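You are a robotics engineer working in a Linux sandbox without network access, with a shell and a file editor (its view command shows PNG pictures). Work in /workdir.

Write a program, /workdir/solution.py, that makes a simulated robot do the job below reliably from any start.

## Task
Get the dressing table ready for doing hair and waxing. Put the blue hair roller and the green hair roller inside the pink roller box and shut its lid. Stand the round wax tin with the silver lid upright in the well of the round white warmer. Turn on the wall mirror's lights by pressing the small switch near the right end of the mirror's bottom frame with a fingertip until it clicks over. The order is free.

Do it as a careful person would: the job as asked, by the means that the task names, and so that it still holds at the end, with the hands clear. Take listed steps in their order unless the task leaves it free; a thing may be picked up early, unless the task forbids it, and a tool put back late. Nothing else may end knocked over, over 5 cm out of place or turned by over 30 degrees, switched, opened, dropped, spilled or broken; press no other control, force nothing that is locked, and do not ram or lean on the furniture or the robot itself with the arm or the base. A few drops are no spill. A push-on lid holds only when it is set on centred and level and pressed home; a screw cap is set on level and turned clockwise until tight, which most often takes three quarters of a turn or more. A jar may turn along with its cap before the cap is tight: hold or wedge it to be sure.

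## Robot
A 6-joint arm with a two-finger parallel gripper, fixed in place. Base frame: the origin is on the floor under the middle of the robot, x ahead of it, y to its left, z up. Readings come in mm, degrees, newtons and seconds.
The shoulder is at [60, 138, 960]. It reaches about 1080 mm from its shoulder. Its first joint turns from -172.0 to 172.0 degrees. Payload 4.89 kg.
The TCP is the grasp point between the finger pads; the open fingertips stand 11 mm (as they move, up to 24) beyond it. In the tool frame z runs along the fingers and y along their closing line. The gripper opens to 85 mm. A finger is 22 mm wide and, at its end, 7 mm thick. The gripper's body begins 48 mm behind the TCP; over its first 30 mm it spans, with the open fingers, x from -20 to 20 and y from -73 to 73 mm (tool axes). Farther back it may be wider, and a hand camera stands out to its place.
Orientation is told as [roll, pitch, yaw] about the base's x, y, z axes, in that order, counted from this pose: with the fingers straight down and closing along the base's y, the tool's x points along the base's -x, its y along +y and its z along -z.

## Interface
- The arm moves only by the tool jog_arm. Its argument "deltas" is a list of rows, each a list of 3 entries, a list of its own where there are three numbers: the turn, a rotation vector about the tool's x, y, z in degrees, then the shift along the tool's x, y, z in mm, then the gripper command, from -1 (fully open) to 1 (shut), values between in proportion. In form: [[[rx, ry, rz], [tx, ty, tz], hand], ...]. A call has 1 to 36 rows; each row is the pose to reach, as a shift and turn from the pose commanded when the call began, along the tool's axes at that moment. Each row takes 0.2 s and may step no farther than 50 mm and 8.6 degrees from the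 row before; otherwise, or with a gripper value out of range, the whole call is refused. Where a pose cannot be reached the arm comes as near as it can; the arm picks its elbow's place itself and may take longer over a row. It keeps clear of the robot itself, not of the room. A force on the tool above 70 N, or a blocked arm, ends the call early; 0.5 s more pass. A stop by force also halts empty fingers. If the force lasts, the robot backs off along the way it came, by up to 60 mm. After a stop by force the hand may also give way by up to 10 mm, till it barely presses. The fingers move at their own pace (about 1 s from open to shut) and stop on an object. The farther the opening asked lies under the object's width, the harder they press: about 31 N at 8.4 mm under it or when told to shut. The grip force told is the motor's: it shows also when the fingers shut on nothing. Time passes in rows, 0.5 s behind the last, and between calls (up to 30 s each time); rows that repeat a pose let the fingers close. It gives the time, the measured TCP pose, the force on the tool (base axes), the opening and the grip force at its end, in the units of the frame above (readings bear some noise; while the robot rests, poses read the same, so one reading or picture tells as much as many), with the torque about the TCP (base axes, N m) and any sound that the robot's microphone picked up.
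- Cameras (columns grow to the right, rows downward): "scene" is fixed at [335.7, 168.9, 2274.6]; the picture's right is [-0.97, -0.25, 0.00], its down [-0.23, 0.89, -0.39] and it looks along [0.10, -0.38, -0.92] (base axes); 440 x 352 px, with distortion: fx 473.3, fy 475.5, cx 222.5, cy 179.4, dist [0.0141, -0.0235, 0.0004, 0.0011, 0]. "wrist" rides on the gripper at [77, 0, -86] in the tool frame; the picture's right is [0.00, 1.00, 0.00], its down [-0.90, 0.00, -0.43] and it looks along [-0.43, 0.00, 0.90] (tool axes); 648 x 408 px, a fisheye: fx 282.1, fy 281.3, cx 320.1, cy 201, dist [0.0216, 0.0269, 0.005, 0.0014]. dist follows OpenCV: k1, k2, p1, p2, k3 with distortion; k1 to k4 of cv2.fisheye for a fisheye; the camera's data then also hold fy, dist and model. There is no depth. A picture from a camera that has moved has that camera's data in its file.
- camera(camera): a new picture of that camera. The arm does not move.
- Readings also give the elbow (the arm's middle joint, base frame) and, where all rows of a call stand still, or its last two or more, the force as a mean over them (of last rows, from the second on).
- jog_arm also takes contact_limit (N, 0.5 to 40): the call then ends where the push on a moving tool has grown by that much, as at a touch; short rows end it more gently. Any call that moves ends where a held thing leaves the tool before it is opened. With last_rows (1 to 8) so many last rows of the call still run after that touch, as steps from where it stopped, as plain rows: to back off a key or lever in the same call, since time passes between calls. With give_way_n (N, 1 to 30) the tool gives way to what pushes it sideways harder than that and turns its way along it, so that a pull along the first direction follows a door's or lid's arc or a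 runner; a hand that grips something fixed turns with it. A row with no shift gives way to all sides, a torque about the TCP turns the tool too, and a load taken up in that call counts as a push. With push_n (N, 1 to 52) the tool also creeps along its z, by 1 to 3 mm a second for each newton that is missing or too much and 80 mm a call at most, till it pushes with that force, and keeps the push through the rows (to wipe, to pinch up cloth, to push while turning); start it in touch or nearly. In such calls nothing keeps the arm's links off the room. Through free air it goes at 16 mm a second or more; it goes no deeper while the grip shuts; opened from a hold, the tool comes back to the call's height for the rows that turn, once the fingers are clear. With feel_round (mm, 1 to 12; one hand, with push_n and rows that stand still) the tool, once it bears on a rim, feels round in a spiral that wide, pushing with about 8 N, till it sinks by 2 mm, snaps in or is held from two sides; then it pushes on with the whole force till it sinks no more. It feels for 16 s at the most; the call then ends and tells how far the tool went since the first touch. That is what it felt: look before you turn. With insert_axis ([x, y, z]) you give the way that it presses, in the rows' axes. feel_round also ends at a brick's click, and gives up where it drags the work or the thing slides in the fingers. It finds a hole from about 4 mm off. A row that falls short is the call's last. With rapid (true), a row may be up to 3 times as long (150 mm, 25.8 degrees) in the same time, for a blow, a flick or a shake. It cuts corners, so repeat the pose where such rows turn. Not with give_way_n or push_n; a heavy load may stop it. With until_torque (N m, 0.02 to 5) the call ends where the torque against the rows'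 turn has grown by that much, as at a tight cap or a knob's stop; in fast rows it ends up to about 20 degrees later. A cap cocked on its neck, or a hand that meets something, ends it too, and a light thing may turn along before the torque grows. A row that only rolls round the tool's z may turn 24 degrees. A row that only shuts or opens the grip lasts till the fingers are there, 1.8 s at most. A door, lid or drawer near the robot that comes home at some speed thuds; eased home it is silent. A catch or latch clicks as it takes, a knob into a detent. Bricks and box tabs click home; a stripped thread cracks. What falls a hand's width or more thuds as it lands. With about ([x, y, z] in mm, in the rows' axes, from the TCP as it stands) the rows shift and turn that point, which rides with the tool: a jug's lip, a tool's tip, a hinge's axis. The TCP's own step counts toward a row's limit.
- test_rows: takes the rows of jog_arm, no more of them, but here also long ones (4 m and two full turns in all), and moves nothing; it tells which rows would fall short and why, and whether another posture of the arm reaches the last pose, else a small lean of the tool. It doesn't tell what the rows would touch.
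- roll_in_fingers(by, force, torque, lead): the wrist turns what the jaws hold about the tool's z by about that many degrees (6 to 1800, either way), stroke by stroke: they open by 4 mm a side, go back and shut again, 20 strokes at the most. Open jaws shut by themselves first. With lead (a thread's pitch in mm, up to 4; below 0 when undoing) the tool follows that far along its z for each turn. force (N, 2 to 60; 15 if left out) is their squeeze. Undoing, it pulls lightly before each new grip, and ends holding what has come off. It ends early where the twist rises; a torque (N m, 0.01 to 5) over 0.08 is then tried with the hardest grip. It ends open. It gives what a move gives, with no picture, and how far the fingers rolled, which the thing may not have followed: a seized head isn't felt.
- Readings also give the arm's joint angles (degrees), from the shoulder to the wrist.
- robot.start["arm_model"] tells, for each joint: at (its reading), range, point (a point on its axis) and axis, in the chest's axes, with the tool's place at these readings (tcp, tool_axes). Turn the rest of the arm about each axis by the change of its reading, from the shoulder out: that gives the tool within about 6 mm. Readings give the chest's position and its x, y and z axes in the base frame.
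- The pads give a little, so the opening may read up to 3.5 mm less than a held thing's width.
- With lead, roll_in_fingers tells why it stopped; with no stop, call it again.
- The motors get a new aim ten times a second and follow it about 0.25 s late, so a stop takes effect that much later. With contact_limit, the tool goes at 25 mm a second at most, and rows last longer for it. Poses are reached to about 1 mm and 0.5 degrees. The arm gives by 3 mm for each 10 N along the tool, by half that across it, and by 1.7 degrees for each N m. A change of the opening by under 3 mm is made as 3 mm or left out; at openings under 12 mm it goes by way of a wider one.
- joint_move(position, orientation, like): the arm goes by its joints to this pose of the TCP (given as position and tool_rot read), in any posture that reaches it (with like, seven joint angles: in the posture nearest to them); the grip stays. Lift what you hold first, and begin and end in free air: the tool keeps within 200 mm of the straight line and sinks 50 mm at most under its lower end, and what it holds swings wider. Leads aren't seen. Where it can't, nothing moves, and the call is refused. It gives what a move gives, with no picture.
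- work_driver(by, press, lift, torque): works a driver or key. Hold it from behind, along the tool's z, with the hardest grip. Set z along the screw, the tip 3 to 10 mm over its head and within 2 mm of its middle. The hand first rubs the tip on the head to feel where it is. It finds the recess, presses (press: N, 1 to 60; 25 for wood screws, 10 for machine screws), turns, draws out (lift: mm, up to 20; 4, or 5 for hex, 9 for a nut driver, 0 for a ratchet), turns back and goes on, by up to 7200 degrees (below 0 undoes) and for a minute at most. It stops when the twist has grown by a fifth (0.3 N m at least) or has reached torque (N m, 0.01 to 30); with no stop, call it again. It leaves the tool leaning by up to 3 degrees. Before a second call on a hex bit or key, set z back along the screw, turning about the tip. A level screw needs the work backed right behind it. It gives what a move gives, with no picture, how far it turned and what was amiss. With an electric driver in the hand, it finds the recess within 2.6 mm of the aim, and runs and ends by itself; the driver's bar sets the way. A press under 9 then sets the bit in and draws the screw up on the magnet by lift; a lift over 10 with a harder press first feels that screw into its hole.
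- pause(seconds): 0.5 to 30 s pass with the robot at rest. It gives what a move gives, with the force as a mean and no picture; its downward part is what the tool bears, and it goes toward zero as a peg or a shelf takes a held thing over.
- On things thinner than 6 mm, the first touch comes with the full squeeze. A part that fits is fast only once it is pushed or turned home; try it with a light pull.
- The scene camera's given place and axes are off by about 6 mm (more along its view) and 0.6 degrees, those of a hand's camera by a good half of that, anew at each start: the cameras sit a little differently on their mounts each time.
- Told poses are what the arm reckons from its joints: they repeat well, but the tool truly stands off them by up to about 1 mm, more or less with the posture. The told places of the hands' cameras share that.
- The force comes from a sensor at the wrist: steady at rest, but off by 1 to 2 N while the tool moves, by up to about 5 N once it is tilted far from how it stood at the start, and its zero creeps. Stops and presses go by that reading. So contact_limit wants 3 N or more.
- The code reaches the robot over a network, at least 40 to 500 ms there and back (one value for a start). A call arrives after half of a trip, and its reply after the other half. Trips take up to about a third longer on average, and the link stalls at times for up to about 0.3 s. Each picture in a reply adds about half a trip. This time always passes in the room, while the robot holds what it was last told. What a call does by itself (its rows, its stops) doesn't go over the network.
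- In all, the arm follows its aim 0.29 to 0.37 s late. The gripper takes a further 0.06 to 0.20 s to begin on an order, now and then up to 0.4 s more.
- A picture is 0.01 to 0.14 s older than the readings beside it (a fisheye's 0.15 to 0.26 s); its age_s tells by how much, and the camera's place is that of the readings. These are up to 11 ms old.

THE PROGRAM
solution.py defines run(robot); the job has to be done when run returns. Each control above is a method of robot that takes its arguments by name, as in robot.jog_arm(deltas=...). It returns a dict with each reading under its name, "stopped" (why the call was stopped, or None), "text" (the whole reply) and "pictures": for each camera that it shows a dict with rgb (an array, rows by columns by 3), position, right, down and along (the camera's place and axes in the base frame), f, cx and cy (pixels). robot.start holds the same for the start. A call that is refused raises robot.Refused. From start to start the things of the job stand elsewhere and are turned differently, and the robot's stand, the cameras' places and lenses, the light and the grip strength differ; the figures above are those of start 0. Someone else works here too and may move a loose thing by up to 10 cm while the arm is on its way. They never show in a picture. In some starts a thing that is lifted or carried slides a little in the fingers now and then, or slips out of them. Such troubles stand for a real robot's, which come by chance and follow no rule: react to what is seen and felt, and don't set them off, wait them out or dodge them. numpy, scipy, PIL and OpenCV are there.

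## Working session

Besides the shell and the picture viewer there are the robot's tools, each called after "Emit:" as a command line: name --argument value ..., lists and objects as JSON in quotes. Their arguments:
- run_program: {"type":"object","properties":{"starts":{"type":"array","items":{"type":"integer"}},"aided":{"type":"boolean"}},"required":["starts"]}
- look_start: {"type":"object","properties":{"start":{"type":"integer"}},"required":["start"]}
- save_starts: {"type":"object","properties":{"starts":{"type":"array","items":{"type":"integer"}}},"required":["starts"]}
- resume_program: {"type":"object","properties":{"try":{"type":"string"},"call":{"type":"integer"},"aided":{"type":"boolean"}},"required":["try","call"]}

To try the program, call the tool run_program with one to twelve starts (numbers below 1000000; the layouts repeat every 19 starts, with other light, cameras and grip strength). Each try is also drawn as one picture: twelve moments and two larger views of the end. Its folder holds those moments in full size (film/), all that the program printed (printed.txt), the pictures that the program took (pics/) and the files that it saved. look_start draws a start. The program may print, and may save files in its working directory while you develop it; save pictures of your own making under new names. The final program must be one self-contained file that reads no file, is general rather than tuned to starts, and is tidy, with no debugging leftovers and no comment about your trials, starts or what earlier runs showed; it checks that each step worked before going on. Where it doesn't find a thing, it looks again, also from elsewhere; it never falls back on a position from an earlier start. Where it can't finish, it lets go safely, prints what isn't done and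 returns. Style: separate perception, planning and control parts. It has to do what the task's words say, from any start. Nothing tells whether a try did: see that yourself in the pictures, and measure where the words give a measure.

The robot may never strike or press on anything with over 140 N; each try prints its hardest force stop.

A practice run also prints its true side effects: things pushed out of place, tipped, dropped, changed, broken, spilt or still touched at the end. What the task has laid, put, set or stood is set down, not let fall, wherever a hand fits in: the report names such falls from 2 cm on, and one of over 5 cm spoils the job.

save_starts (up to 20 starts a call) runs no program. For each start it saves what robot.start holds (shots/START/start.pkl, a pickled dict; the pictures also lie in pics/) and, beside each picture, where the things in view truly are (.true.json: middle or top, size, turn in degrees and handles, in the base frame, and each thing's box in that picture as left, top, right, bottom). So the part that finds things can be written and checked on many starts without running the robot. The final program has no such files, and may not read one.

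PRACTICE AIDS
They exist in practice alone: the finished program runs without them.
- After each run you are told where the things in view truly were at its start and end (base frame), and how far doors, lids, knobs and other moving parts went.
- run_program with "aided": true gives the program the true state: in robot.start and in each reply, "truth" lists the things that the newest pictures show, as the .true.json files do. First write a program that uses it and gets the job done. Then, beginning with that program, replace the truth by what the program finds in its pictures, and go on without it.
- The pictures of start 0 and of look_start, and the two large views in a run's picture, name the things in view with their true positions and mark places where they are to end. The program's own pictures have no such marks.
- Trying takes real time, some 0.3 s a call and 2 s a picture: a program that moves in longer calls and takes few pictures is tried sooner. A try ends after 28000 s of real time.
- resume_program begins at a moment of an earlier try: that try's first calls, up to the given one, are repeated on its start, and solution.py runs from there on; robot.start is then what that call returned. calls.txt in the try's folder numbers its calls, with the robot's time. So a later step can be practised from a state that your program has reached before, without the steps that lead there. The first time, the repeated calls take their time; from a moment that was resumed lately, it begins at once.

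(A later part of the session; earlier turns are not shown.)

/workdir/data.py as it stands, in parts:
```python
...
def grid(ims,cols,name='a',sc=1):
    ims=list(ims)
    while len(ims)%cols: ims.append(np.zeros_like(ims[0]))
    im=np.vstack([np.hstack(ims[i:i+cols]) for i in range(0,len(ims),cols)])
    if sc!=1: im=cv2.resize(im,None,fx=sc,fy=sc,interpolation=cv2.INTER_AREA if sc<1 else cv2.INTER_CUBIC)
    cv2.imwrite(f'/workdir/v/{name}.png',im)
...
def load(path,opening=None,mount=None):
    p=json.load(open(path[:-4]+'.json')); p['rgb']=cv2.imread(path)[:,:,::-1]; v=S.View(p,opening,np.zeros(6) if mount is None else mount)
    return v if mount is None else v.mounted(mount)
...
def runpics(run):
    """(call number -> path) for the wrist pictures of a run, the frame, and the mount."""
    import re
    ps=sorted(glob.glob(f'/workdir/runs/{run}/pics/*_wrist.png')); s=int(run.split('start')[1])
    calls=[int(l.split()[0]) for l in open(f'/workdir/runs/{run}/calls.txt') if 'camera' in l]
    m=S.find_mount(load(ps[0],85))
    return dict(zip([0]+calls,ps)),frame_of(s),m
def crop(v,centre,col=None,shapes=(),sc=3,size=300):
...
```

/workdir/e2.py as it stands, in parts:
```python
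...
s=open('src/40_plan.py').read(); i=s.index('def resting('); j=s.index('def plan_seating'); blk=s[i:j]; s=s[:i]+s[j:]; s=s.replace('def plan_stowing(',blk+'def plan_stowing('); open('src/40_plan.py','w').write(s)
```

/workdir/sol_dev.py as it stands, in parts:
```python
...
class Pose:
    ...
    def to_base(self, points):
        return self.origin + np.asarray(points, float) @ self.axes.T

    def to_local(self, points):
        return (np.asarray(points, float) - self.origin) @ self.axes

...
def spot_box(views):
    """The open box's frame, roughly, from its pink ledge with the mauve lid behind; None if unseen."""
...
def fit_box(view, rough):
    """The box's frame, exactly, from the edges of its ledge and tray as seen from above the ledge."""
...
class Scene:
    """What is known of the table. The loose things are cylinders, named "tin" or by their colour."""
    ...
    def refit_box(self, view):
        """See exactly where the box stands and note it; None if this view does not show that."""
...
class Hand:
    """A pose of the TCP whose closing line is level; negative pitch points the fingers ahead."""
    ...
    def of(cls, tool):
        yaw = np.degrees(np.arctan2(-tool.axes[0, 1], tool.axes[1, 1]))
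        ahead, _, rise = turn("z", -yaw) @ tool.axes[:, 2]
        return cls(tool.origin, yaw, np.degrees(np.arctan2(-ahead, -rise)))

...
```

Emit:
run_program --starts '[72,73,74,75,76,77,78,79,80,81,82,83]'

```text
start 72: the program ran to its end; ended at 153 s after 73 calls; force stops 0; side effects: none; picture: runs/022_start72/film.png
truly, at the start (base frame, mm): hair roller middle [544.0, 36.0, 811.0], turned 30.0 degrees; roller box top [797.0, -104.0, 827.0], turned -135.0 degrees; hair roller middle [609.0, 25.0, 811.0], turned 7.0 degrees; roller box lid middle [873.0, -180.0, 903.0], turned to 100.0 degrees (shut 0.0, open 100.0); honey wax tin middle [559.0, -49.0, 816.0], turned -135.0 degrees; wax warmer well top [658.0, -262.0, 815.0], turned -135.0 degrees; mirror light switch middle [477.0, -671.0, 1110.0], turned to -0.0 degrees (shut 0.0, open 40.0)
truly, at the end (base frame, mm): hair roller middle [799.0, -67.0, 860.0], turned 32.0 degrees; roller box top [797.0, -104.0, 827.0], turned -135.0 degrees; hair roller middle [744.0, -122.0, 860.0], turned 48.0 degrees; roller box lid middle [795.0, -102.0, 882.0], turned to -0.0 degrees (shut 0.0, open 100.0); honey wax tin middle [657.0, -264.0, 851.0], turned -179.0 degrees; honey wax tin lid middle [657.0, -264.0, 883.0], turned -179.0 degrees; roller box switch middle [682.0, -70.0, 805.0], turned to 0.0 degrees (shut 0.0, open 40.0); wax warmer dial middle [599.0, -203.0, 820.0], turned to 0.0 degrees (shut 0.0, open 180.0); hair roller middle [813.0, -120.0, 860.0], turned -135.0 degrees; press-on nail stand middle [453.0, -127.0, 789.0], turned -55.0 degrees; hot roller box middle [785.0, -92.0, 812.0], turned -135.0 degrees; hair roller middle [856.0, -78.0, 860.0],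 turned -135.0 degrees; wax warmer middle [657.0, -262.0, 822.0], turned -135.0 degrees; curling clamp middle [439.0, -291.0, 822.0], turned to -0.0 degrees (shut 0.0, open 18.0); hot roller box cord middle [894.0, -177.0, 835.0]; curling iron middle [444.0, -295.0, 797.0], turned -135.0 degrees
truly, parts that move: roller box lid turns from 0 (shut) to 100 (open) degrees: 100 at the start, -0 to 100 on the way, -0 at the end; mirror light switch turns from 0 (shut) to 40 (open) degrees: -0 at the start, -0 to 39.9 on the way, 39.9 at the end; wax warmer dial turns from 0 (shut) to 180 (open) degrees: 0 at the start, 0 to 0 on the way, 0 at the end; curling clamp turns from 0 (shut) to 18 (open) degrees: -0 at the start, -0 to -0 on the way, -0 at the end; roller box switch turns from 0 (shut) to 40 (open) degrees: 0 at the start, 0 to 0 on the way, 0 at the end; wide dresser drawer slides from 0 (shut) to 336 (open) mm: 0 at the start, 0 to 0 on the way, 0 at the end; curling iron key slides from 0 (shut) to 3 (open) mm: -0 at the start, -0 to -0 on the way, -0 at the end; hair dryer switch turns from 0 (shut) to 40 (open) degrees: -0 at the start, -0 to -0 on the way, -0 at the end
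All done.

start 73: the program ran to its end; ended at 177 s after 88 calls; force stops 0; side effects: none; picture: runs/022_start73/film.png
truly, at the start (base frame, mm): hair roller middle [719.0, -39.0, 811.0], turned 117.0 degrees; roller box top [832.0, -139.0, 827.0], turned -135.0 degrees; hair roller middle [698.0, 28.0, 811.0], turned 48.0 degrees; roller box lid middle [909.0, -216.0, 903.0], turned to 100.0 degrees (shut 0.0, open 100.0); honey wax tin middle [594.0, -85.0, 816.0], turned -135.0 degrees; wax warmer well top [693.0, -297.0, 815.0], turned -135.0 degrees
truly, at the end (base frame, mm): hair roller middle [827.0, -93.0, 860.0], turned 127.0 degrees; roller box top [832.0, -139.0, 827.0], turned -135.0 degrees; hair roller middle [781.0, -150.0, 860.0], turned 47.0 degrees; roller box lid middle [909.0, -216.0, 903.0], turned to 100.0 degrees (shut 0.0, open 100.0); honey wax tin middle [694.0, -298.0, 851.0], turned -135.0 degrees; honey wax tin lid middle [694.0, -298.0, 883.0], turned -135.0 degrees; roller box switch middle [717.0, -105.0, 805.0], turned to 0.0 degrees (shut 0.0, open 40.0); wax warmer dial middle [635.0, -239.0, 820.0], turned to 0.0 degrees (shut 0.0, open 180.0); hair roller middle [849.0, -155.0, 860.0], turned -135.0 degrees; press-on nail stand middle [488.0, -163.0, 789.0], turned -55.0 degrees; hot roller box middle [820.0, -127.0, 812.0], turned -135.0 degrees; wax warmer middle [693.0, -297.0, 822.0], turned -135.0 degrees; hair roller middle [891.0, -113.0, 860.0], turned -135.0 degrees; curling clamp middle [475.0, -326.0, 822.0], turned to -0.0 degrees (shut 0.0, open 18.0); curling iron middle [479.0, -330.0, 797.0], turned -135.0 degrees; hot roller box cord middle [929.0, -212.0, 835.0]
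truly, parts that move: roller box lid turns from 0 (shut) to 100 (open) degrees: 100 at the start, 99.8 to 100 on the way, 100 at the end; wax warmer dial turns from 0 (shut) to 180 (open) degrees: 0 at the start, 0 to 0 on the way, 0 at the end; curling clamp turns from 0 (shut) to 18 (open) degrees: -0 at the start, -0 to -0 on the way, -0 at the end; roller box switch turns from 0 (shut) to 40 (open) degrees: 0 at the start, 0 to 0 on the way, 0 at the end; wide dresser drawer slides from 0 (shut) to 336 (open) mm: 0 at the start, 0 to 0 on the way, 0 at the end; curling iron key slides from 0 (shut) to 3 (open) mm: -0 at the start, -0 to -0 on the way, -0 at the end; mirror light switch turns from 0 (shut) to 40 (open) degrees: -0 at the start, -0 to 39.9 on the way, 39.9 at the end; nail lamp key slides from 0 (shut) to 3 (open) mm: -0 at the start, -0 to -0 on the way, -0 at the end
lid: the fingers met something behind the lid
lid: the fingers met something behind the lid
lid: the fingers met something behind the lid
lid: the fingers met something behind the lid
lid: the fingers met something behind the lid
lid: the fingers met something behind the lid
lid: the fingers met something behind the lid
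lid: the fingers met something behind the lid
lid: the fingers met something behind the lid
lid: the fingers met something behind the lid
lid: the fingers met something behind the lid
lid: the fingers met something behind the lid
Not done: lid.

start 74: the program ran to its end; ended at 153 s after 74 calls; force stops 0; side effects: none; picture: runs/022_start74/film.png
truly, at the start (base frame, mm): hair roller middle [738.0, 88.0, 811.0], turned 1.0 degrees; roller box top [797.0, -104.0, 827.0], turned -135.0 degrees; hair roller middle [452.0, -29.0, 811.0], turned 38.0 degrees; roller box lid middle [873.0, -180.0, 903.0], turned to 100.0 degrees (shut 0.0, open 100.0); honey wax tin middle [559.0, -49.0, 816.0], turned -135.0 degrees; wax warmer well top [658.0, -262.0, 815.0], turned -135.0 degrees; mirror light switch middle [477.0, -671.0, 1110.0], turned to -0.0 degrees (shut 0.0, open 40.0); hair dryer middle [251.0, -414.0, 820.0], turned -135.0 degrees; curling clamp middle [439.0, -291.0, 822.0], turned to -0.0 degrees (shut 0.0, open 18.0)
truly, at the end (base frame, mm): hair roller middle [801.0, -65.0, 860.0], turned -77.0 degrees; roller box top [797.0, -104.0, 827.0], turned -135.0 degrees; hair roller middle [753.0, -120.0, 860.0], turned 41.0 degrees; roller box lid middle [795.0, -102.0, 882.0], turned to -0.0 degrees (shut 0.0, open 100.0); honey wax tin middle [657.0, -264.0, 851.0], turned -180.0 degrees; honey wax tin lid middle [657.0, -264.0, 883.0], turned -180.0 degrees; roller box switch middle [682.0, -70.0, 805.0], turned to 0.0 degrees (shut 0.0, open 40.0); wax warmer dial middle [599.0, -203.0, 820.0], turned to 0.0 degrees (shut 0.0, open 180.0); hair roller middle [813.0, -120.0, 860.0], turned -135.0 degrees;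 hot roller box middle [785.0, -92.0, 812.0], turned -135.0 degrees; press-on nail stand middle [453.0, -127.0, 789.0], turned -55.0 degrees; wax warmer middle [658.0, -262.0, 822.0], turned -135.0 degrees; curling clamp middle [439.0, -291.0, 822.0], turned to -0.0 degrees (shut 0.0, open 18.0); hot roller box cord middle [894.0, -177.0, 835.0]; curling iron middle [444.0, -295.0, 797.0], turned -135.0 degrees; hot roller box plug middle [933.0, -240.0, 897.0], turned -135.0 degrees
truly, parts that move: roller box lid turns from 0 (shut) to 100 (open) degrees: 100 at the start, -0 to 100 on the way, -0 at the end; mirror light switch turns from 0 (shut) to 40 (open) degrees: -0 at the start, -0 to 39.9 on the way, 39.9 at the end; curling clamp turns from 0 (shut) to 18 (open) degrees: -0 at the start, -0 to -0 on the way, -0 at the end; wax warmer dial turns from 0 (shut) to 180 (open) degrees: 0 at the start, 0 to 0 on the way, 0 at the end; roller box switch turns from 0 (shut) to 40 (open) degrees: 0 at the start, 0 to 0 on the way, 0 at the end; lower right linen door turns from 0 (shut) to 100 (open) degrees: 0 at the start, 0 to 0 on the way, 0 at the end; wide dresser drawer slides from 0 (shut) to 336 (open) mm: 0 at the start, 0 to 0 on the way, 0 at the end; curling iron key slides from 0 (shut) to 3 (open) mm: -0 at the start, -0 to -0 on the way, -0 at the end
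All done.

start 75: the program ran to its end; ended at 152 s after 74 calls; force stops 0; side effects: none; picture: runs/022_start75/film.png
truly, at the start (base frame, mm): hair roller middle [407.0, 394.0, 811.0], turned -176.0 degrees; roller box top [587.0, 440.0, 827.0], turned -90.0 degrees; hair roller middle [318.0, 511.0, 811.0], turned 104.0 degrees; roller box lid middle [695.0, 440.0, 903.0], turned to 100.0 degrees (shut 0.0, open 100.0); honey wax tin middle [380.0, 310.0, 816.0], turned -90.0 degrees; wax warmer well top [600.0, 230.0, 815.0], turned -90.0 degrees; curling clamp middle [466.0, 55.0, 822.0], turned to -0.0 degrees (shut 0.0, open 18.0); curling iron plug middle [779.0, 80.0, 942.0], turned -90.0 degrees
truly, at the end (base frame, mm): hair roller middle [562.0, 470.0, 860.0], turned 145.0 degrees; hair roller middle [561.0, 411.0, 860.0], turned 111.0 degrees; roller box lid middle [585.0, 440.0, 882.0], turned to -0.0 degrees (shut 0.0, open 100.0); honey wax tin middle [602.0, 230.0, 851.0], turned -135.0 degrees; honey wax tin lid middle [602.0, 230.0, 883.0], turned -135.0 degrees; roller box switch middle [482.0, 383.0, 805.0], turned to 0.0 degrees (shut 0.0, open 40.0); wax warmer dial middle [518.0, 230.0, 820.0], turned to 0.0 degrees (shut 0.0, open 180.0); hair roller middle [610.0, 440.0, 860.0], turned -90.0 degrees; hair roller middle [610.0, 500.0, 860.0], turned -90.0 degrees; hot roller box middle [570.0, 440.0, 812.0], turned -90.0 degrees; press-on nail stand middle [360.0, 180.0, 789.0], turned -10.0 degrees; wax warmer middle [601.0, 230.0, 822.0], turned -90.0 degrees; curling clamp middle [466.0, 55.0, 822.0], turned to -0.0 degrees (shut 0.0, open 18.0); hot roller box cord middle [707.0, 457.0, 835.0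]; curling iron middle [472.0, 55.0, 797.0], turned -90.0 degrees; curling iron key middle [590.0, 55.0, 815.0], slid to -0.0 (shut 0.0, open 3.0)
truly, parts that move: roller box lid turns from 0 (shut) to 100 (open) degrees: 100 at the start, -0 to 100 on the way, -0 at the end; curling clamp turns from 0 (shut) to 18 (open) degrees: -0 at the start, -0 to -0 on the way, -0 at the end; roller box switch turns from 0 (shut) to 40 (open) degrees: 0 at the start, 0 to 0 on the way, 0 at the end; wax warmer dial turns from 0 (shut) to 180 (open) degrees: 0 at the start, 0 to 0 on the way, 0 at the end; wide dresser drawer slides from 0 (shut) to 336 (open) mm: 0 at the start, 0 to 0 on the way, 0 at the end; lower right linen door turns from 0 (shut) to 100 (open) degrees: 0 at the start, 0 to 0 on the way, 0 at the end; curling iron key slides from 0 (shut) to 3 (open) mm: -0 at the start, -0 to -0 on the way, -0 at the end; hair dryer switch turns from 0 (shut) to 40 (open) degrees: -0 at the start, -0 to -0 on the way, -0 at the end
All done.

start 76: the program ran to its end; ended at 141 s after 73 calls; force stops 0; side effects: none; picture: runs/022_start76/film.png
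truly, at the start (base frame, mm): hair roller middle [626.0, -21.0, 811.0], turned -131.0 degrees; roller box top [761.0, -139.0, 827.0], turned -135.0 degrees; hair roller middle [730.0, 28.0, 811.0], turned -155.0 degrees; roller box lid middle [838.0, -216.0, 903.0], turned to 100.0 degrees (shut 0.0, open 100.0); honey wax tin middle [523.0, -85.0, 816.0], turned -135.0 degrees; wax warmer well top [622.0, -297.0, 815.0], turned -135.0 degrees; honey wax tin lid middle [523.0, -85.0, 848.0], turned -135.0 degrees
truly, at the end (base frame, mm): hair roller middle [766.0, -103.0, 860.0], turned -133.0 degrees; roller box top [761.0, -139.0, 827.0], turned -135.0 degrees; hair roller middle [722.0, -143.0, 860.0], turned 160.0 degrees; roller box lid middle [760.0, -138.0, 882.0], turned to -0.0 degrees (shut 0.0, open 100.0); honey wax tin middle [624.0, -298.0, 851.0], turned -179.0 degrees; honey wax tin lid middle [624.0, -298.0, 883.0], turned -179.0 degrees; roller box switch middle [647.0, -105.0, 805.0], turned to 0.0 degrees (shut 0.0, open 40.0); wax warmer dial middle [565.0, -239.0, 820.0], turned to 0.0 degrees (shut 0.0, open 180.0); hair roller middle [778.0, -156.0, 860.0], turned -135.0 degrees; press-on nail stand middle [417.0, -163.0, 789.0], turned -55.0 degrees; hot roller box middle [750.0, -127.0, 812.0], turned -135.0 degrees; hair roller middle [820.0, -113.0, 860.0], turned -135.0 degrees; wax warmer middle [623.0, -297.0, 822.0], turned -135.0 degrees; curling clamp middle [404.0, -326.0, 822.0], turned to -0.0 degrees (shut 0.0, open 18.0); hot roller box cord middle [859.0, -212.0, 835.0]; curling iron middle [408.0, -330.0, 797.0], turned -135.0 degrees
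truly, parts that move: roller box lid turns from 0 (shut) to 100 (open) degrees: 100 at the start, -0 to 100 on the way, -0 at the end; wax warmer dial turns from 0 (shut) to 180 (open) degrees: 0 at the start, 0 to 0 on the way, 0 at the end; curling clamp turns from 0 (shut) to 18 (open) degrees: -0 at the start, -0 to -0 on the way, -0 at the end; roller box switch turns from 0 (shut) to 40 (open) degrees: 0 at the start, 0 to 0 on the way, 0 at the end; wide dresser drawer slides from 0 (shut) to 336 (open) mm: 0 at the start, 0 to 0 on the way, 0 at the end; lower right linen door turns from 0 (shut) to 100 (open) degrees: 0 at the start, 0 to 0 on the way, 0 at the end; curling iron key slides from 0 (shut) to 3 (open) mm: -0 at the start, -0 to -0 on the way, -0 at the end; mirror light switch turns from 0 (shut) to 40 (open) degrees: -0 at the start, -0 to 39.9 on the way, 39.9 at the end
All done.

start 77: the program ran to its end; ended at 154 s after 74 calls; force stops 0; side effects: none; picture: runs/022_start77/film.png
truly, at the start (base frame, mm): hair roller middle [453.0, 495.0, 811.0], turned -142.0 degrees; roller box top [587.0, 490.0, 827.0], turned -90.0 degrees; hair roller middle [454.0, 414.0, 811.0], turned -103.0 degrees; roller box lid middle [695.0, 490.0, 903.0], turned to 100.0 degrees (shut 0.0, open 100.0); honey wax tin middle [380.0, 360.0, 816.0], turned -90.0 degrees; wax warmer well top [600.0, 280.0, 815.0], turned -90.0 degrees; mirror light switch middle [762.0, -137.0, 1110.0], turned to -0.0 degrees (shut 0.0, open 40.0)
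truly, at the end (base frame, mm): hair roller middle [562.0, 521.0, 860.0], turned -123.0 degrees; hair roller middle [569.0, 448.0, 860.0], turned -123.0 degrees; roller box lid middle [585.0, 490.0, 882.0], turned to -0.0 degrees (shut 0.0, open 100.0); honey wax tin middle [602.0, 279.0, 851.0], turned -135.0 degrees; mirror light switch middle [762.0, -143.0, 1110.0], turned to 39.9 degrees (shut 0.0, open 40.0); honey wax tin lid middle [602.0, 279.0, 883.0], turned -135.0 degrees; roller box switch middle [482.0, 433.0, 805.0], turned to 0.0 degrees (shut 0.0, open 40.0); wax warmer dial middle [518.0, 280.0, 820.0], turned to 0.0 degrees (shut 0.0, open 180.0); hair roller middle [610.0, 490.0, 860.0], turned -90.0 degrees; press-on nail stand middle [360.0, 230.0, 789.0], turned -10.0 degrees; hot roller box middle [570.0, 490.0, 812.0], turned -90.0 degrees; hair roller middle [610.0, 550.0, 860.0], turned -90.0 degrees; wax warmer middle [600.0, 280.0, 822.0], turned -90.0 degrees; curling clamp middle [466.0, 105.0, 822.0], turned to -0.0 degrees (shut 0.0, open 18.0); hot roller box cord middle [707.0, 507.0, 835.0]; curling iron middle [472.0, 105.0, 797.0], turned -90.0 degrees
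truly, parts that move: roller box lid turns from 0 (shut) to 100 (open) degrees: 100 at the start, -0 to 100 on the way, -0 at the end; mirror light switch turns from 0 (shut) to 40 (open) degrees: -0 at the start, -0 to 39.9 on the way, 39.9 at the end; wax warmer dial turns from 0 (shut) to 180 (open) degrees: 0 at the start, 0 to 0 on the way, 0 at the end; curling clamp turns from 0 (shut) to 18 (open) degrees: -0 at the start, -0 to -0 on the way, -0 at the end; roller box switch turns from 0 (shut) to 40 (open) degrees: 0 at the start, 0 to 0 on the way, 0 at the end; wide dresser drawer slides from 0 (shut) to 336 (open) mm: 0 at the start, 0 to 0 on the way, 0 at the end; curling iron key slides from 0 (shut) to 3 (open) mm: -0 at the start, -0 to -0 on the way, -0 at the end; nail lamp key slides from 0 (shut) to 3 (open) mm: -0 at the start, -0 to -0 on the way, -0 at the end
All done.

start 78: the program ran to its end; ended at 149 s after 73 calls; force stops 0; side effects: none; picture: runs/022_start78/film.png
truly, at the start (base frame, mm): hair roller middle [600.0, 98.0, 811.0], turned -1.0 degrees; roller box top [797.0, -103.0, 827.0], turned -135.0 degrees; hair roller middle [636.0, 6.0, 811.0], turned 166.0 degrees; roller box lid middle [873.0, -180.0, 903.0], turned to 100.0 degrees (shut 0.0, open 100.0); honey wax tin middle [559.0, -49.0, 816.0], turned -135.0 degrees; wax warmer well top [658.0, -262.0, 815.0], turned -135.0 degrees; mirror light switch middle [477.0, -671.0, 1110.0], turned to -0.0 degrees (shut 0.0, open 40.0)
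truly, at the end (base frame, mm): hair roller middle [800.0, -66.0, 860.0], turned -4.0 degrees; roller box top [797.0, -103.0, 827.0], turned -135.0 degrees; hair roller middle [757.0, -110.0, 860.0], turned 168.0 degrees; roller box lid middle [795.0, -102.0, 882.0], turned to -0.0 degrees (shut 0.0, open 100.0); honey wax tin middle [659.0, -262.0, 851.0], turned -91.0 degrees; honey wax tin lid middle [659.0, -262.0, 883.0], turned -91.0 degrees; roller box switch middle [682.0, -69.0, 805.0], turned to 0.0 degrees (shut 0.0, open 40.0); wax warmer dial middle [599.0, -203.0, 820.0], turned to 0.0 degrees (shut 0.0, open 180.0); hair roller middle [813.0, -120.0, 860.0], turned -135.0 degrees; hair roller middle [856.0, -78.0, 860.0], turned -135.0 degrees; hot roller box middle [785.0, -92.0, 812.0], turned -135.0 degrees; press-on nail stand middle [453.0, -127.0, 789.0], turned -55.0 degrees; wax warmer middle [658.0, -262.0, 822.0], turned -135.0 degrees; curling clamp middle [439.0, -291.0, 822.0], turned to -0.0 degrees (shut 0.0, open 18.0); hot roller box cord middle [894.0, -177.0, 835.0]; curling iron middle [444.0, -295.0, 797.0], turned -135.0 degrees
truly, parts that move: roller box lid turns from 0 (shut) to 100 (open) degrees: 100 at the start, -0 to 100 on the way, -0 at the end; mirror light switch turns from 0 (shut) to 40 (open) degrees: -0 at the start, -0 to 39.9 on the way, 39.9 at the end; wax warmer dial turns from 0 (shut) to 180 (open) degrees: 0 at the start, 0 to 0 on the way, 0 at the end; curling clamp turns from 0 (shut) to 18 (open) degrees: -0 at the start, -0 to -0 on the way, -0 at the end; roller box switch turns from 0 (shut) to 40 (open) degrees: 0 at the start, 0 to 0 on the way, 0 at the end; wide dresser drawer slides from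 0 (shut) to 336 (open) mm: 0 at the start, 0 to 0 on the way, 0 at the end; curling iron key slides from 0 (shut) to 3 (open) mm: -0 at the start, -0 to -0 on the way, -0 at the end; nail lamp key slides from 0 (shut) to 3 (open) mm: -0 at the start, -0 to -0 on the way, -0 at the end
All done.

start 79: the program ran to its end; ended at 164 s after 73 calls; force stops 0; side effects: none; picture: runs/022_start79/film.png
truly, at the start (base frame, mm): hair roller middle [447.0, 528.0, 811.0], turned 177.0 degrees; roller box top [587.0, 540.0, 827.0], turned -90.0 degrees; hair roller middle [483.0, 383.0, 811.0], turned -58.0 degrees; roller box lid middle [695.0, 540.0, 903.0], turned to 100.0 degrees (shut 0.0, open 100.0); honey wax tin middle [380.0, 410.0, 816.0], turned -90.0 degrees; wax warmer well top [600.0, 330.0, 815.0], turned -90.0 degrees; mirror light switch middle [762.0, -87.0, 1110.0], turned to -0.0 degrees (shut 0.0, open 40.0)
truly, at the end (base frame, mm): hair roller middle [563.0, 569.0, 860.0], turned -173.0 degrees; roller box top [587.0, 540.0, 827.0], turned -90.0 degrees; hair roller middle [562.0, 503.0, 860.0], turned -49.0 degrees; roller box lid middle [585.0, 540.0, 882.0], turned to -0.0 degrees (shut 0.0, open 100.0); honey wax tin middle [602.0, 331.0, 851.0], turned -46.0 degrees; mirror light switch middle [762.0, -93.0, 1110.0], turned to 39.9 degrees (shut 0.0, open 40.0); honey wax tin lid middle [602.0, 331.0, 883.0], turned -46.0 degrees; roller box switch middle [482.0, 483.0, 805.0], turned to 0.0 degrees (shut 0.0, open 40.0); wax warmer dial middle [518.0, 330.0, 820.0], turned to 0.0 degrees (shut 0.0, open 180.0); hair roller middle [610.0, 540.0, 860.0], turned -90.0 degrees; hair roller middle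 [610.0, 600.0, 860.0], turned -90.0 degrees; hot roller box middle [570.0, 540.0, 812.0], turned -90.0 degrees; press-on nail stand middle [360.0, 280.0, 789.0], turned -10.0 degrees; wax warmer middle [600.0, 330.0, 822.0], turned -90.0 degrees; curling clamp middle [466.0, 155.0, 822.0], turned to -0.0 degrees (shut 0.0, open 18.0); hot roller box cord middle [707.0, 557.0, 835.0]
truly, parts that move: roller box lid turns from 0 (shut) to 100 (open) degrees: 100 at the start, -0 to 100 on the way, -0 at the end; mirror light switch turns from 0 (shut) to 40 (open) degrees: -0 at the start, -0 to 39.9 on the way, 39.9 at the end; wax warmer dial turns from 0 (shut) to 180 (open) degrees: 0 at the start, 0 to 0 on the way, 0 at the end; curling clamp turns from 0 (shut) to 18 (open) degrees: -0 at the start, -0 to -0 on the way, -0 at the end; roller box switch turns from 0 (shut) to 40 (open) degrees: 0 at the start, 0 to 0 on the way, 0 at the end; wide dresser drawer slides from 0 (shut) to 336 (open) mm: 0 at the start, 0 to 0 on the way, 0 at the end; curling iron key slides from 0 (shut) to 3 (open) mm: -0 at the start, -0 to -0 on the way, -0 at the end; nail lamp key slides from 0 (shut) to 3 (open) mm: -0 at the start, -0 to -0 on the way, -0 at the end
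All done.

start 80: the program ran to its end; ended at 140 s after 74 calls; force stops 0; side effects: none; picture: runs/022_start80/film.png
truly, at the start (base frame, mm): hair roller middle [745.0, -35.0, 811.0], turned -140.0 degrees; roller box top [797.0, -174.0, 827.0], turned -135.0 degrees; hair roller middle [515.0, -49.0, 811.0], turned 70.0 degrees; roller box lid middle [874.0, -251.0, 903.0], turned to 100.0 degrees (shut 0.0, open 100.0); honey wax tin middle [559.0, -120.0, 816.0], turned -135.0 degrees; wax warmer well top [658.0, -332.0, 815.0], turned -135.0 degrees; mirror light switch middle [477.0, -741.0, 1110.0], turned to -0.0 degrees (shut 0.0, open 40.0)
truly, at the end (base frame, mm): hair roller middle [801.0, -134.0, 860.0], turned -143.0 degrees; roller box top [797.0, -174.0, 827.0], turned -135.0 degrees; hair roller middle [754.0, -191.0, 860.0], turned 70.0 degrees; roller box lid middle [795.0, -173.0, 882.0], turned to -0.0 degrees (shut 0.0, open 100.0); honey wax tin middle [659.0, -333.0, 851.0], turned 180.0 degrees; mirror light switch middle [473.0, -746.0, 1110.0], turned to 39.9 degrees (shut 0.0, open 40.0); honey wax tin lid middle [659.0, -333.0, 883.0], turned 180.0 degrees; roller box switch middle [682.0, -140.0, 805.0], turned to 0.0 degrees (shut 0.0, open 40.0); wax warmer dial middle [600.0, -274.0, 820.0], turned to 0.0 degrees (shut 0.0, open 180.0); hair roller middle [813.0, -191.0, 860.0], turned -135.0 degrees; press-on nail stand middle [453.0, -198.0, 789.0], turned -55.0 degrees; hot roller box middle [785.0, -162.0, 812.0], turned -135.0 degrees; hair roller middle [856.0, -148.0, 860.0], turned -135.0 degrees; wax warmer middle [658.0, -332.0, 822.0], turned -135.0 degrees; curling clamp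 middle [439.0, -362.0, 822.0], turned to -0.0 degrees (shut 0.0, open 18.0); hot roller box cord middle [894.0, -247.0, 835.0]
truly, parts that move: roller box lid turns from 0 (shut) to 100 (open) degrees: 100 at the start, -0 to 100 on the way, -0 at the end; mirror light switch turns from 0 (shut) to 40 (open) degrees: -0 at the start, -0 to 39.9 on the way, 39.9 at the end; roller box switch turns from 0 (shut) to 40 (open) degrees: 0 at the start, 0 to 0 on the way, 0 at the end; wax warmer dial turns from 0 (shut) to 180 (open) degrees: 0 at the start, 0 to 0 on the way, 0 at the end; curling clamp turns from 0 (shut) to 18 (open) degrees: -0 at the start, -0 to -0 on the way, -0 at the end; wide dresser drawer slides from 0 (shut) to 336 (open) mm: 0 at the start, 0 to 0 on the way, 0 at the end; curling iron key slides from 0 (shut) to 3 (open) mm: -0 at the start, -0 to -0 on the way, -0 at the end; nail lamp key slides from 0 (shut) to 3 (open) mm: -0 at the start, -0 to -0 on the way, -0 at the end
All done.

start 81: the program ran to its end; ended at 159 s after 86 calls; force stops 0; side effects: none; picture: runs/022_start81/film.png
truly, at the start (base frame, mm): hair roller middle [367.0, 522.0, 811.0], turned -167.0 degrees; roller box top [587.0, 440.0, 827.0], turned -90.0 degrees; hair roller middle [329.0, 387.0, 811.0], turned -179.0 degrees; roller box lid middle [695.0, 440.0, 903.0], turned to 100.0 degrees (shut 0.0, open 100.0); honey wax tin middle [380.0, 310.0, 816.0], turned -90.0 degrees; wax warmer well top [600.0, 230.0, 815.0], turned -90.0 degrees; mirror light switch middle [762.0, -187.0, 1110.0], turned to -0.0 degrees (shut 0.0, open 40.0)
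truly, at the end (base frame, mm): hair roller middle [563.0, 467.0, 860.0], turned 133.0 degrees; hair roller middle [562.0, 388.0, 860.0], turned -160.0 degrees; roller box lid middle [585.0, 440.0, 882.0], turned to -0.0 degrees (shut 0.0, open 100.0); honey wax tin middle [600.0, 230.0, 851.0], turned -148.0 degrees; mirror light switch middle [762.0, -193.0, 1110.0], turned to 39.9 degrees (shut 0.0, open 40.0); honey wax tin lid middle [600.0, 230.0, 883.0], turned -148.0 degrees; roller box switch middle [482.0, 383.0, 805.0], turned to 0.0 degrees (shut 0.0, open 40.0); wax warmer dial middle [518.0, 230.0, 820.0], turned to 0.0 degrees (shut 0.0, open 180.0); hair roller middle [610.0, 440.0, 860.0], turned -90.0 degrees; press-on nail stand middle [360.0, 180.0, 789.0], turned -10.0 degrees; hot roller box middle [570.0, 440.0, 812.0], turned -90.0 degrees; wax warmer middle [600.0, 230.0, 822.0], turned -90.0 degrees; curling clamp middle [466.0, 55.0, 822.0], turned to -0.0 degrees (shut 0.0, open 18.0); hot roller box cord middle [707.0, 457.0, 835.0]; curling iron middle [472.0, 55.0, 797.0], turned -90.0 degrees; hot roller box plug middle [779.0, 440.0, 897.0], turned -90.0 degrees
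truly, parts that move: roller box lid turns from 0 (shut) to 100 (open) degrees: 100 at the start, -0 to 100 on the way, -0 at the end; mirror light switch turns from 0 (shut) to 40 (open) degrees: -0 at the start, -0 to 40 on the way, 39.9 at the end; wax warmer dial turns from 0 (shut) to 180 (open) degrees: 0 at the start, 0 to 0 on the way, 0 at the end; curling clamp turns from 0 (shut) to 18 (open) degrees: -0 at the start, -0 to -0 on the way, -0 at the end; roller box switch turns from 0 (shut) to 40 (open) degrees: 0 at the start, 0 to 0 on the way, 0 at the end; wide dresser drawer slides from 0 (shut) to 336 (open) mm: 0 at the start, 0 to 0 on the way, 0 at the end; lower right linen door turns from 0 (shut) to 100 (open) degrees: 0 at the start, 0 to 0 on the way, 0 at the end; curling iron key slides from 0 (shut) to 3 (open) mm: -0 at the start, -0 to -0 on the way, -0 at the end
wax tin: stopped in row 10: the held thing left the tool; the commanded pose is now the measured one
All done.

start 82: the program ran to its end; ended at 145 s after 74 calls; force stops 0; side effects: none; picture: runs/022_start82/film.png
truly, at the start (base frame, mm): hair roller middle [711.0, -13.0, 811.0], turned 92.0 degrees; roller box top [797.0, -174.0, 827.0], turned -135.0 degrees; hair roller middle [529.0, -34.0, 811.0], turned -76.0 degrees; roller box lid middle [874.0, -251.0, 903.0], turned to 100.0 degrees (shut 0.0, open 100.0); honey wax tin middle [559.0, -120.0, 816.0], turned -135.0 degrees; wax warmer well top [658.0, -332.0, 815.0], turned -135.0 degrees; mirror light switch middle [477.0, -741.0, 1110.0], turned to -0.0 degrees (shut 0.0, open 40.0)
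truly, at the end (base frame, mm): hair roller middle [799.0, -136.0, 860.0], turned 92.0 degrees; roller box top [797.0, -174.0, 827.0], turned -135.0 degrees; hair roller middle [745.0, -189.0, 860.0], turned -80.0 degrees; roller box lid middle [795.0, -173.0, 882.0], turned to -0.0 degrees (shut 0.0, open 100.0); honey wax tin middle [657.0, -333.0, 851.0], turned -180.0 degrees; mirror light switch middle [473.0, -746.0, 1110.0], turned to 39.9 degrees (shut 0.0, open 40.0); honey wax tin lid middle [657.0, -333.0, 883.0], turned -180.0 degrees; roller box switch middle [682.0, -140.0, 805.0], turned to 0.0 degrees (shut 0.0, open 40.0); wax warmer dial middle [599.0, -274.0, 820.0], turned to 0.0 degrees (shut 0.0, open 180.0); hair roller middle [813.0, -191.0, 860.0], turned -135.0 degrees; press-on nail stand middle [453.0, -198.0, 789.0], turned -55.0 degrees; hot roller box middle [785.0, -162.0, 812.0], turned -135.0 degrees; hair roller middle [856.0, -148.0, 860.0], turned -135.0 degrees; wax warmer middle [658.0, -332.0, 822.0], turned -135.0 degrees; curling clamp middle [439.0, -362.0, 822.0], turned to -0.0 degrees (shut 0.0, open 18.0); hot roller box cord middle [894.0, -247.0, 835.0]
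truly, parts that move: roller box lid turns from 0 (shut) to 100 (open) degrees: 100 at the start, -0 to 100 on the way, -0 at the end; mirror light switch turns from 0 (shut) to 40 (open) degrees: -0 at the start, -0 to 39.9 on the way, 39.9 at the end; wax warmer dial turns from 0 (shut) to 180 (open) degrees: 0 at the start, 0 to 0 on the way, 0 at the end; curling clamp turns from 0 (shut) to 18 (open) degrees: -0 at the start, -0 to -0 on the way, -0 at the end; roller box switch turns from 0 (shut) to 40 (open) degrees: 0 at the start, 0 to 0 on the way, 0 at the end; wide dresser drawer slides from 0 (shut) to 336 (open) mm: 0 at the start, 0 to 0 on the way, 0 at the end; curling iron key slides from 0 (shut) to 3 (open) mm: -0 at the start, -0 to -0 on the way, -0 at the end; nail lamp key slides from 0 (shut) to 3 (open) mm: -0 at the start, -0 to -0 on the way, -0 at the end
All done.

start 83: the program ran to its end; ended at 152 s after 73 calls; force stops 0; side effects: none; picture: runs/022_start83/film.png
truly, at the start (base frame, mm): hair roller middle [721.0, 91.0, 811.0], turned 55.0 degrees; roller box top [832.0, -68.0, 827.0], turned -135.0 degrees; hair roller middle [738.0, 34.0, 811.0], turned -18.0 degrees; roller box lid middle [909.0, -145.0, 903.0], turned to 100.0 degrees (shut 0.0, open 100.0); honey wax tin middle [594.0, -14.0, 816.0], turned -135.0 degrees; wax warmer well top [693.0, -226.0, 815.0], turned -135.0 degrees; mirror light switch middle [512.0, -635.0, 1110.0], turned to -0.0 degrees (shut 0.0, open 40.0)
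truly, at the end (base frame, mm): hair roller middle [836.0, -30.0, 860.0], turned 54.0 degrees; roller box top [832.0, -68.0, 827.0], turned -135.0 degrees; hair roller middle [789.0, -86.0, 860.0], turned -6.0 degrees; roller box lid middle [831.0, -67.0, 882.0], turned to -0.0 degrees (shut 0.0, open 100.0); honey wax tin middle [694.0, -228.0, 851.0], turned -180.0 degrees; mirror light switch middle [508.0, -640.0, 1110.0], turned to 39.9 degrees (shut 0.0, open 40.0); honey wax tin lid middle [694.0, -228.0, 883.0], turned -180.0 degrees; roller box switch middle [717.0, -34.0, 805.0], turned to 0.0 degrees (shut 0.0, open 40.0); wax warmer dial middle [635.0, -168.0, 820.0], turned to 0.0 degrees (shut 0.0, open 180.0); hair roller middle [849.0, -85.0, 860.0], turned -135.0 degrees; hot roller box middle [820.0, -57.0, 812.0], turned -135.0 degrees; press-on nail stand middle [488.0, -92.0, 789.0], turned -55.0 degrees; wax warmer middle [693.0, -226.0, 822.0], turned -135.0 degrees; curling clamp middle [475.0, -256.0, 822.0], turned to -0.0 degrees (shut 0.0, open 18.0); hot roller box cord middle [929.0, -141.0, 835.0]; curling iron middle [479.0, -260.0, 797.0], turned -135.0 degrees
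truly, parts that move: roller box lid turns from 0 (shut) to 100 (open) degrees: 100 at the start, -0 to 100 on the way, -0 at the end; mirror light switch turns from 0 (shut) to 40 (open) degrees: -0 at the start, -0 to 39.9 on the way, 39.9 at the end; wax warmer dial turns from 0 (shut) to 180 (open) degrees: 0 at the start, 0 to 0 on the way, 0 at the end; curling clamp turns from 0 (shut) to 18 (open) degrees: -0 at the start, -0 to -0 on the way, -0 at the end; roller box switch turns from 0 (shut) to 40 (open) degrees: 0 at the start, 0 to 0 on the way, 0 at the end; wide dresser drawer slides from 0 (shut) to 336 (open) mm: 0 at the start, 0 to 0 on the way, 0 at the end; lower right linen door turns from 0 (shut) to 100 (open) degrees: 0 at the start, 0 to 0 on the way, 0 at the end; curling iron key slides from 0 (shut) to 3 (open) mm: -0 at the start, -0 to -0 on the way, -0 at the end
All done.
```

```bash
cd /workdir; export OMP_NUM_THREADS=1; grep -n camera runs/022_start73/calls.txt | head -12 | awk '{printf $1" "}'; cat > t36.py <<'E'
from data import *
run='022_start73'; P,F,m=runpics(run); print('mount',m.round(2))
orig=S.fit_edges; last=[]
def fe(*a,**k):
    r=orig(*a,**k); last.append(r); return r
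S.fit_edges=fe
def d(b): return None if b is None else (F.to_local(b.origin)[:2].round(1).tolist(), round(float(b.yaw-F.yaw),1))
import glob
sc=S.Scene(None,S.spot_box([load(glob.glob(f'runs/{run}/pics/*_scene.png')[0]),load(P[0],85,m)])); print('rough',d(sc.box))
ims=[]
for k in list(P)[1:12]:
    v=load(P[k],85,m); h=S.Hand.of(v.tool); p=F.to_local(h.position)
    if k==2 or abs(p[2]-1000)<3:
        r=S.spot_box([v]); b=sc.refit_box(v); s=last[-1][1]
        t=S.fit_box(v,F); print(k,p.round(),'spot',d(r),'fit',d(b),s.round(2),'from truth',d(t),last[-1][1].round(2))
        im=crop(v,F.to_base([-50,0,835]),sc=2.6 if k==2 else 1.9,size=500)
        ims.append(im)
grid(ims[:3],3)
E
python3 t36.py
```

```text
2:2 4:4 6:6 12:12 18:18 20:20 26:26 32:32 40:40 42:42 44:44 50:50 mount [-2.88  0.17  1.17  0.38  0.05  0.24]
rough ([-11.8, -12.1], -0.5)
2 [-181. -124. 1100.] spot ([1.6, -5.7], -1.0) fit ([-11.7, -6.5], 0.4) [0.8] from truth ([-1.0, -7.6], -0.1) [0.76]
4 [ -22.  -17. 1000.] spot ([1.6, -0.1], -0.5) fit ([-10.6, -2.0], 0.6) [0.68] from truth ([-0.9, -1.2], 0.1) [0.69]
18 [ -21.  -13. 1000.] spot ([3.0, 5.6], -0.5) fit ([-10.8, -1.8], 0.3) [0.68] from truth ([-0.6, -1.4], -0.2) [0.6]
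32 [ -21.  -14. 1000.] spot ([0.9, 0.7], 0.0) fit ([-9.6, -3.0], 0.0) [0.61] from truth ([-0.8, -1.4], -0.1) [0.63]
```

View /workdir/v/a.png

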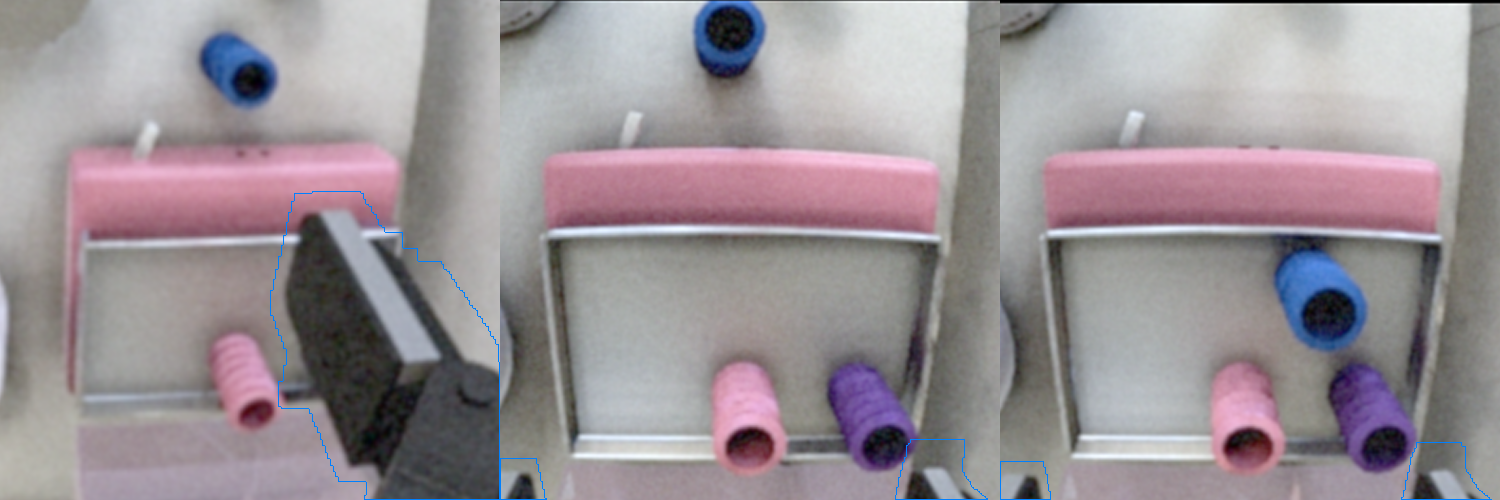

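```bash
cd /workdir && wc -l src/*.py && cat src/36_scene.py && cat t36.py
```

```text
   15 src/00_head.py
  231 src/10_geom.py
  282 src/20_view.py
  233 src/30_find.py
  106 src/32_rollers.py
   57 src/34_mirror.py
   96 src/36_scene.py
  280 src/40_plan.py
   88 src/50_control.py
  332 src/60_job.py
 1720 total
@dataclass
class Scene:
    """What is known of the table. The loose things are cylinders, named "tin" or by their colour."""
    table: Table
    box: Pose
    lid_angle: float = LID_OPEN
    warmer: np.ndarray = None
    things: dict = field(default_factory=dict)

    def find(self, view, name, thorough=True):
        """Look for a loose thing and note it; None if this view does not show it.

        Unless the look is thorough, it passes over a roller that is partly hidden and a tin that is faint or fallen.
        """
        if name == "tin":
            thing = self._standing_tin(view) or (self._awkward_tin(view) if thorough else None)
        else:
            thing = find_roller(view, name, self.table, self.box, 0.7 if thorough else 0.95)
        if thing is not None:
            self.things[name] = thing
        return thing

    def refresh(self, view, but=None):
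        """Note the loose things that this view shows plainly."""
        rollers = ROLLERS_TO_STOW + ROLLERS_IN_BOX if self.lid_angle > 0 else ()
        for name in ("tin", *rollers):
            if name != but:
                self.find(view, name, thorough=False)

    def box_has_moved(self, view):
        rough = spot_box([view])
        return rough is not None and np.linalg.norm(rough.origin - self.box.origin) > 25

    def refit_box(self, view):
        """See exactly where the box stands and note it; None if this view does not show that."""
        box = None if self.box_has_moved(view) else fit_box(view, self.box)
        if box is None:
            rough = spot_box([view])
            box = None if rough is None else fit_box(view, rough)
        self.box = box or self.box
        return box

    def _on_bare_table(self, point):
        near_warmer = self.warmer is not None and np.linalg.norm((point - self.warmer)[:2]) < WARMER_RADIUS + 30
        return self.table.holds(point) and not over_box(self.box, point) and not near_warmer

    def _tin_at_warmer(self, view, floor, reach):
        return None if self.warmer is None else find_tin_near(view, self.warmer, floor, reach)

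    def _standing_tin(self, view):
        return (self._tin_at_warmer(view, WELL_FLOOR, 14)
                or find_tin(view, self.table.frame, TABLE_Z, self.table.spans, self._on_bare_table))

    def _awkward_tin(self, view):
        known = self.things.get("tin")
        if known is None:
            return self._fallen_tin(view)
        if known.upright:
            return follow_standing_tin(view, known) or self._fallen_tin(view)
        return self._fallen_tin(view) or follow_toppled_tin(view, known)

    def _fallen_tin(self, view):
        """The tin on the warmer's rim, leaning in its well or lying on the table."""
        def in_sight(point):
            return np.linalg.norm((point - view.camera.origin)[:2]) < 260 and view.sees(view.project(point))

        lying = [(spot, 90) for spot in busy_spots(view, self.table) if self._on_bare_table(spot) and in_sight(spot)]
        leaning = [(np.r_[self.warmer[:2], WELL_FLOOR + TIN_HEIGHT / 2 + 0.38 * tilt], tilt)
                   for tilt in (30, 42, 55, 70, 85) if self.warmer is not None and in_sight(self.warmer)]
        return (self._tin_at_warmer(view, WARMER_TOP, WARMER_RADIUS) or find_toppled_tin(view, leaning, 15)
                or find_toppled_tin(view, lying[:5], 33))

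    def is_stowed(self, roller):
        """Whether a roller lies or stands in the tray, out of the way of the lid."""
        points = self.box.to_local(roller.rims(narrowing=3.0))
        return bool((np.abs(points[:, :2]) < [TRAY_DEPTH + 2, TRAY_WIDTH + 2]).all() and lid_gap(points).min() > 3
                    and points[:, 2].min() < TRAY_FLOOR + 8)

    def is_seated(self, tin):
        return bool(tin.upright and np.linalg.norm((tin.lid - self.warmer)[:2]) < WELL_RADIUS - TIN_RADIUS + 2
                    and abs(tin.lid[2] - WELL_FLOOR - TIN_HEIGHT) < 8)


def lid_gap(points):
    """How far points of the box frame stay inside the room that the closing lid leaves them."""
    rise = np.maximum(points[..., 2] - HINGE_Z, 0)
    return np.minimum(LID_LENGTH - np.hypot(HINGE_U - points[..., 0], rise), LID_HEIGHT + 4 - rise)


def lid_cover(view, box, angle):
    """How much of the lid's colour shows where its top would be at this angle."""
    top = lattice(np.linspace(-LID_LENGTH + 15, -15, 8), np.linspace(-75, 75, 12), [LID_HEIGHT])
    pixels = view.project(lid_frame(box, angle).to_base(top))
    return view.sample(view.colour("mauve"), pixels).sum() / max(view.sees(pixels).sum(), 1)


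from data import *
run='022_start73'; P,F,m=runpics(run); print('mount',m.round(2))
orig=S.fit_edges; last=[]
def fe(*a,**k):
    r=orig(*a,**k); last.append(r); return r
S.fit_edges=fe
def d(b): return None if b is None else (F.to_local(b.origin)[:2].round(1).tolist(), round(float(b.yaw-F.yaw),1))
import glob
sc=S.Scene(None,S.spot_box([load(glob.glob(f'runs/{run}/pics/*_scene.png')[0]),load(P[0],85,m)])); print('rough',d(sc.box))
ims=[]
for k in list(P)[1:12]:
    v=load(P[k],85,m); h=S.Hand.of(v.tool); p=F.to_local(h.position)
    if k==2 or abs(p[2]-1000)<3:
        r=S.spot_box([v]); b=sc.refit_box(v); s=last[-1][1]
        t=S.fit_box(v,F); print(k,p.round(),'spot',d(r),'fit',d(b),s.round(2),'from truth',d(t),last[-1][1].round(2))
        im=crop(v,F.to_base([-50,0,835]),sc=2.6 if k==2 else 1.9,size=500)
        ims.append(im)
grid(ims[:3],3)
```

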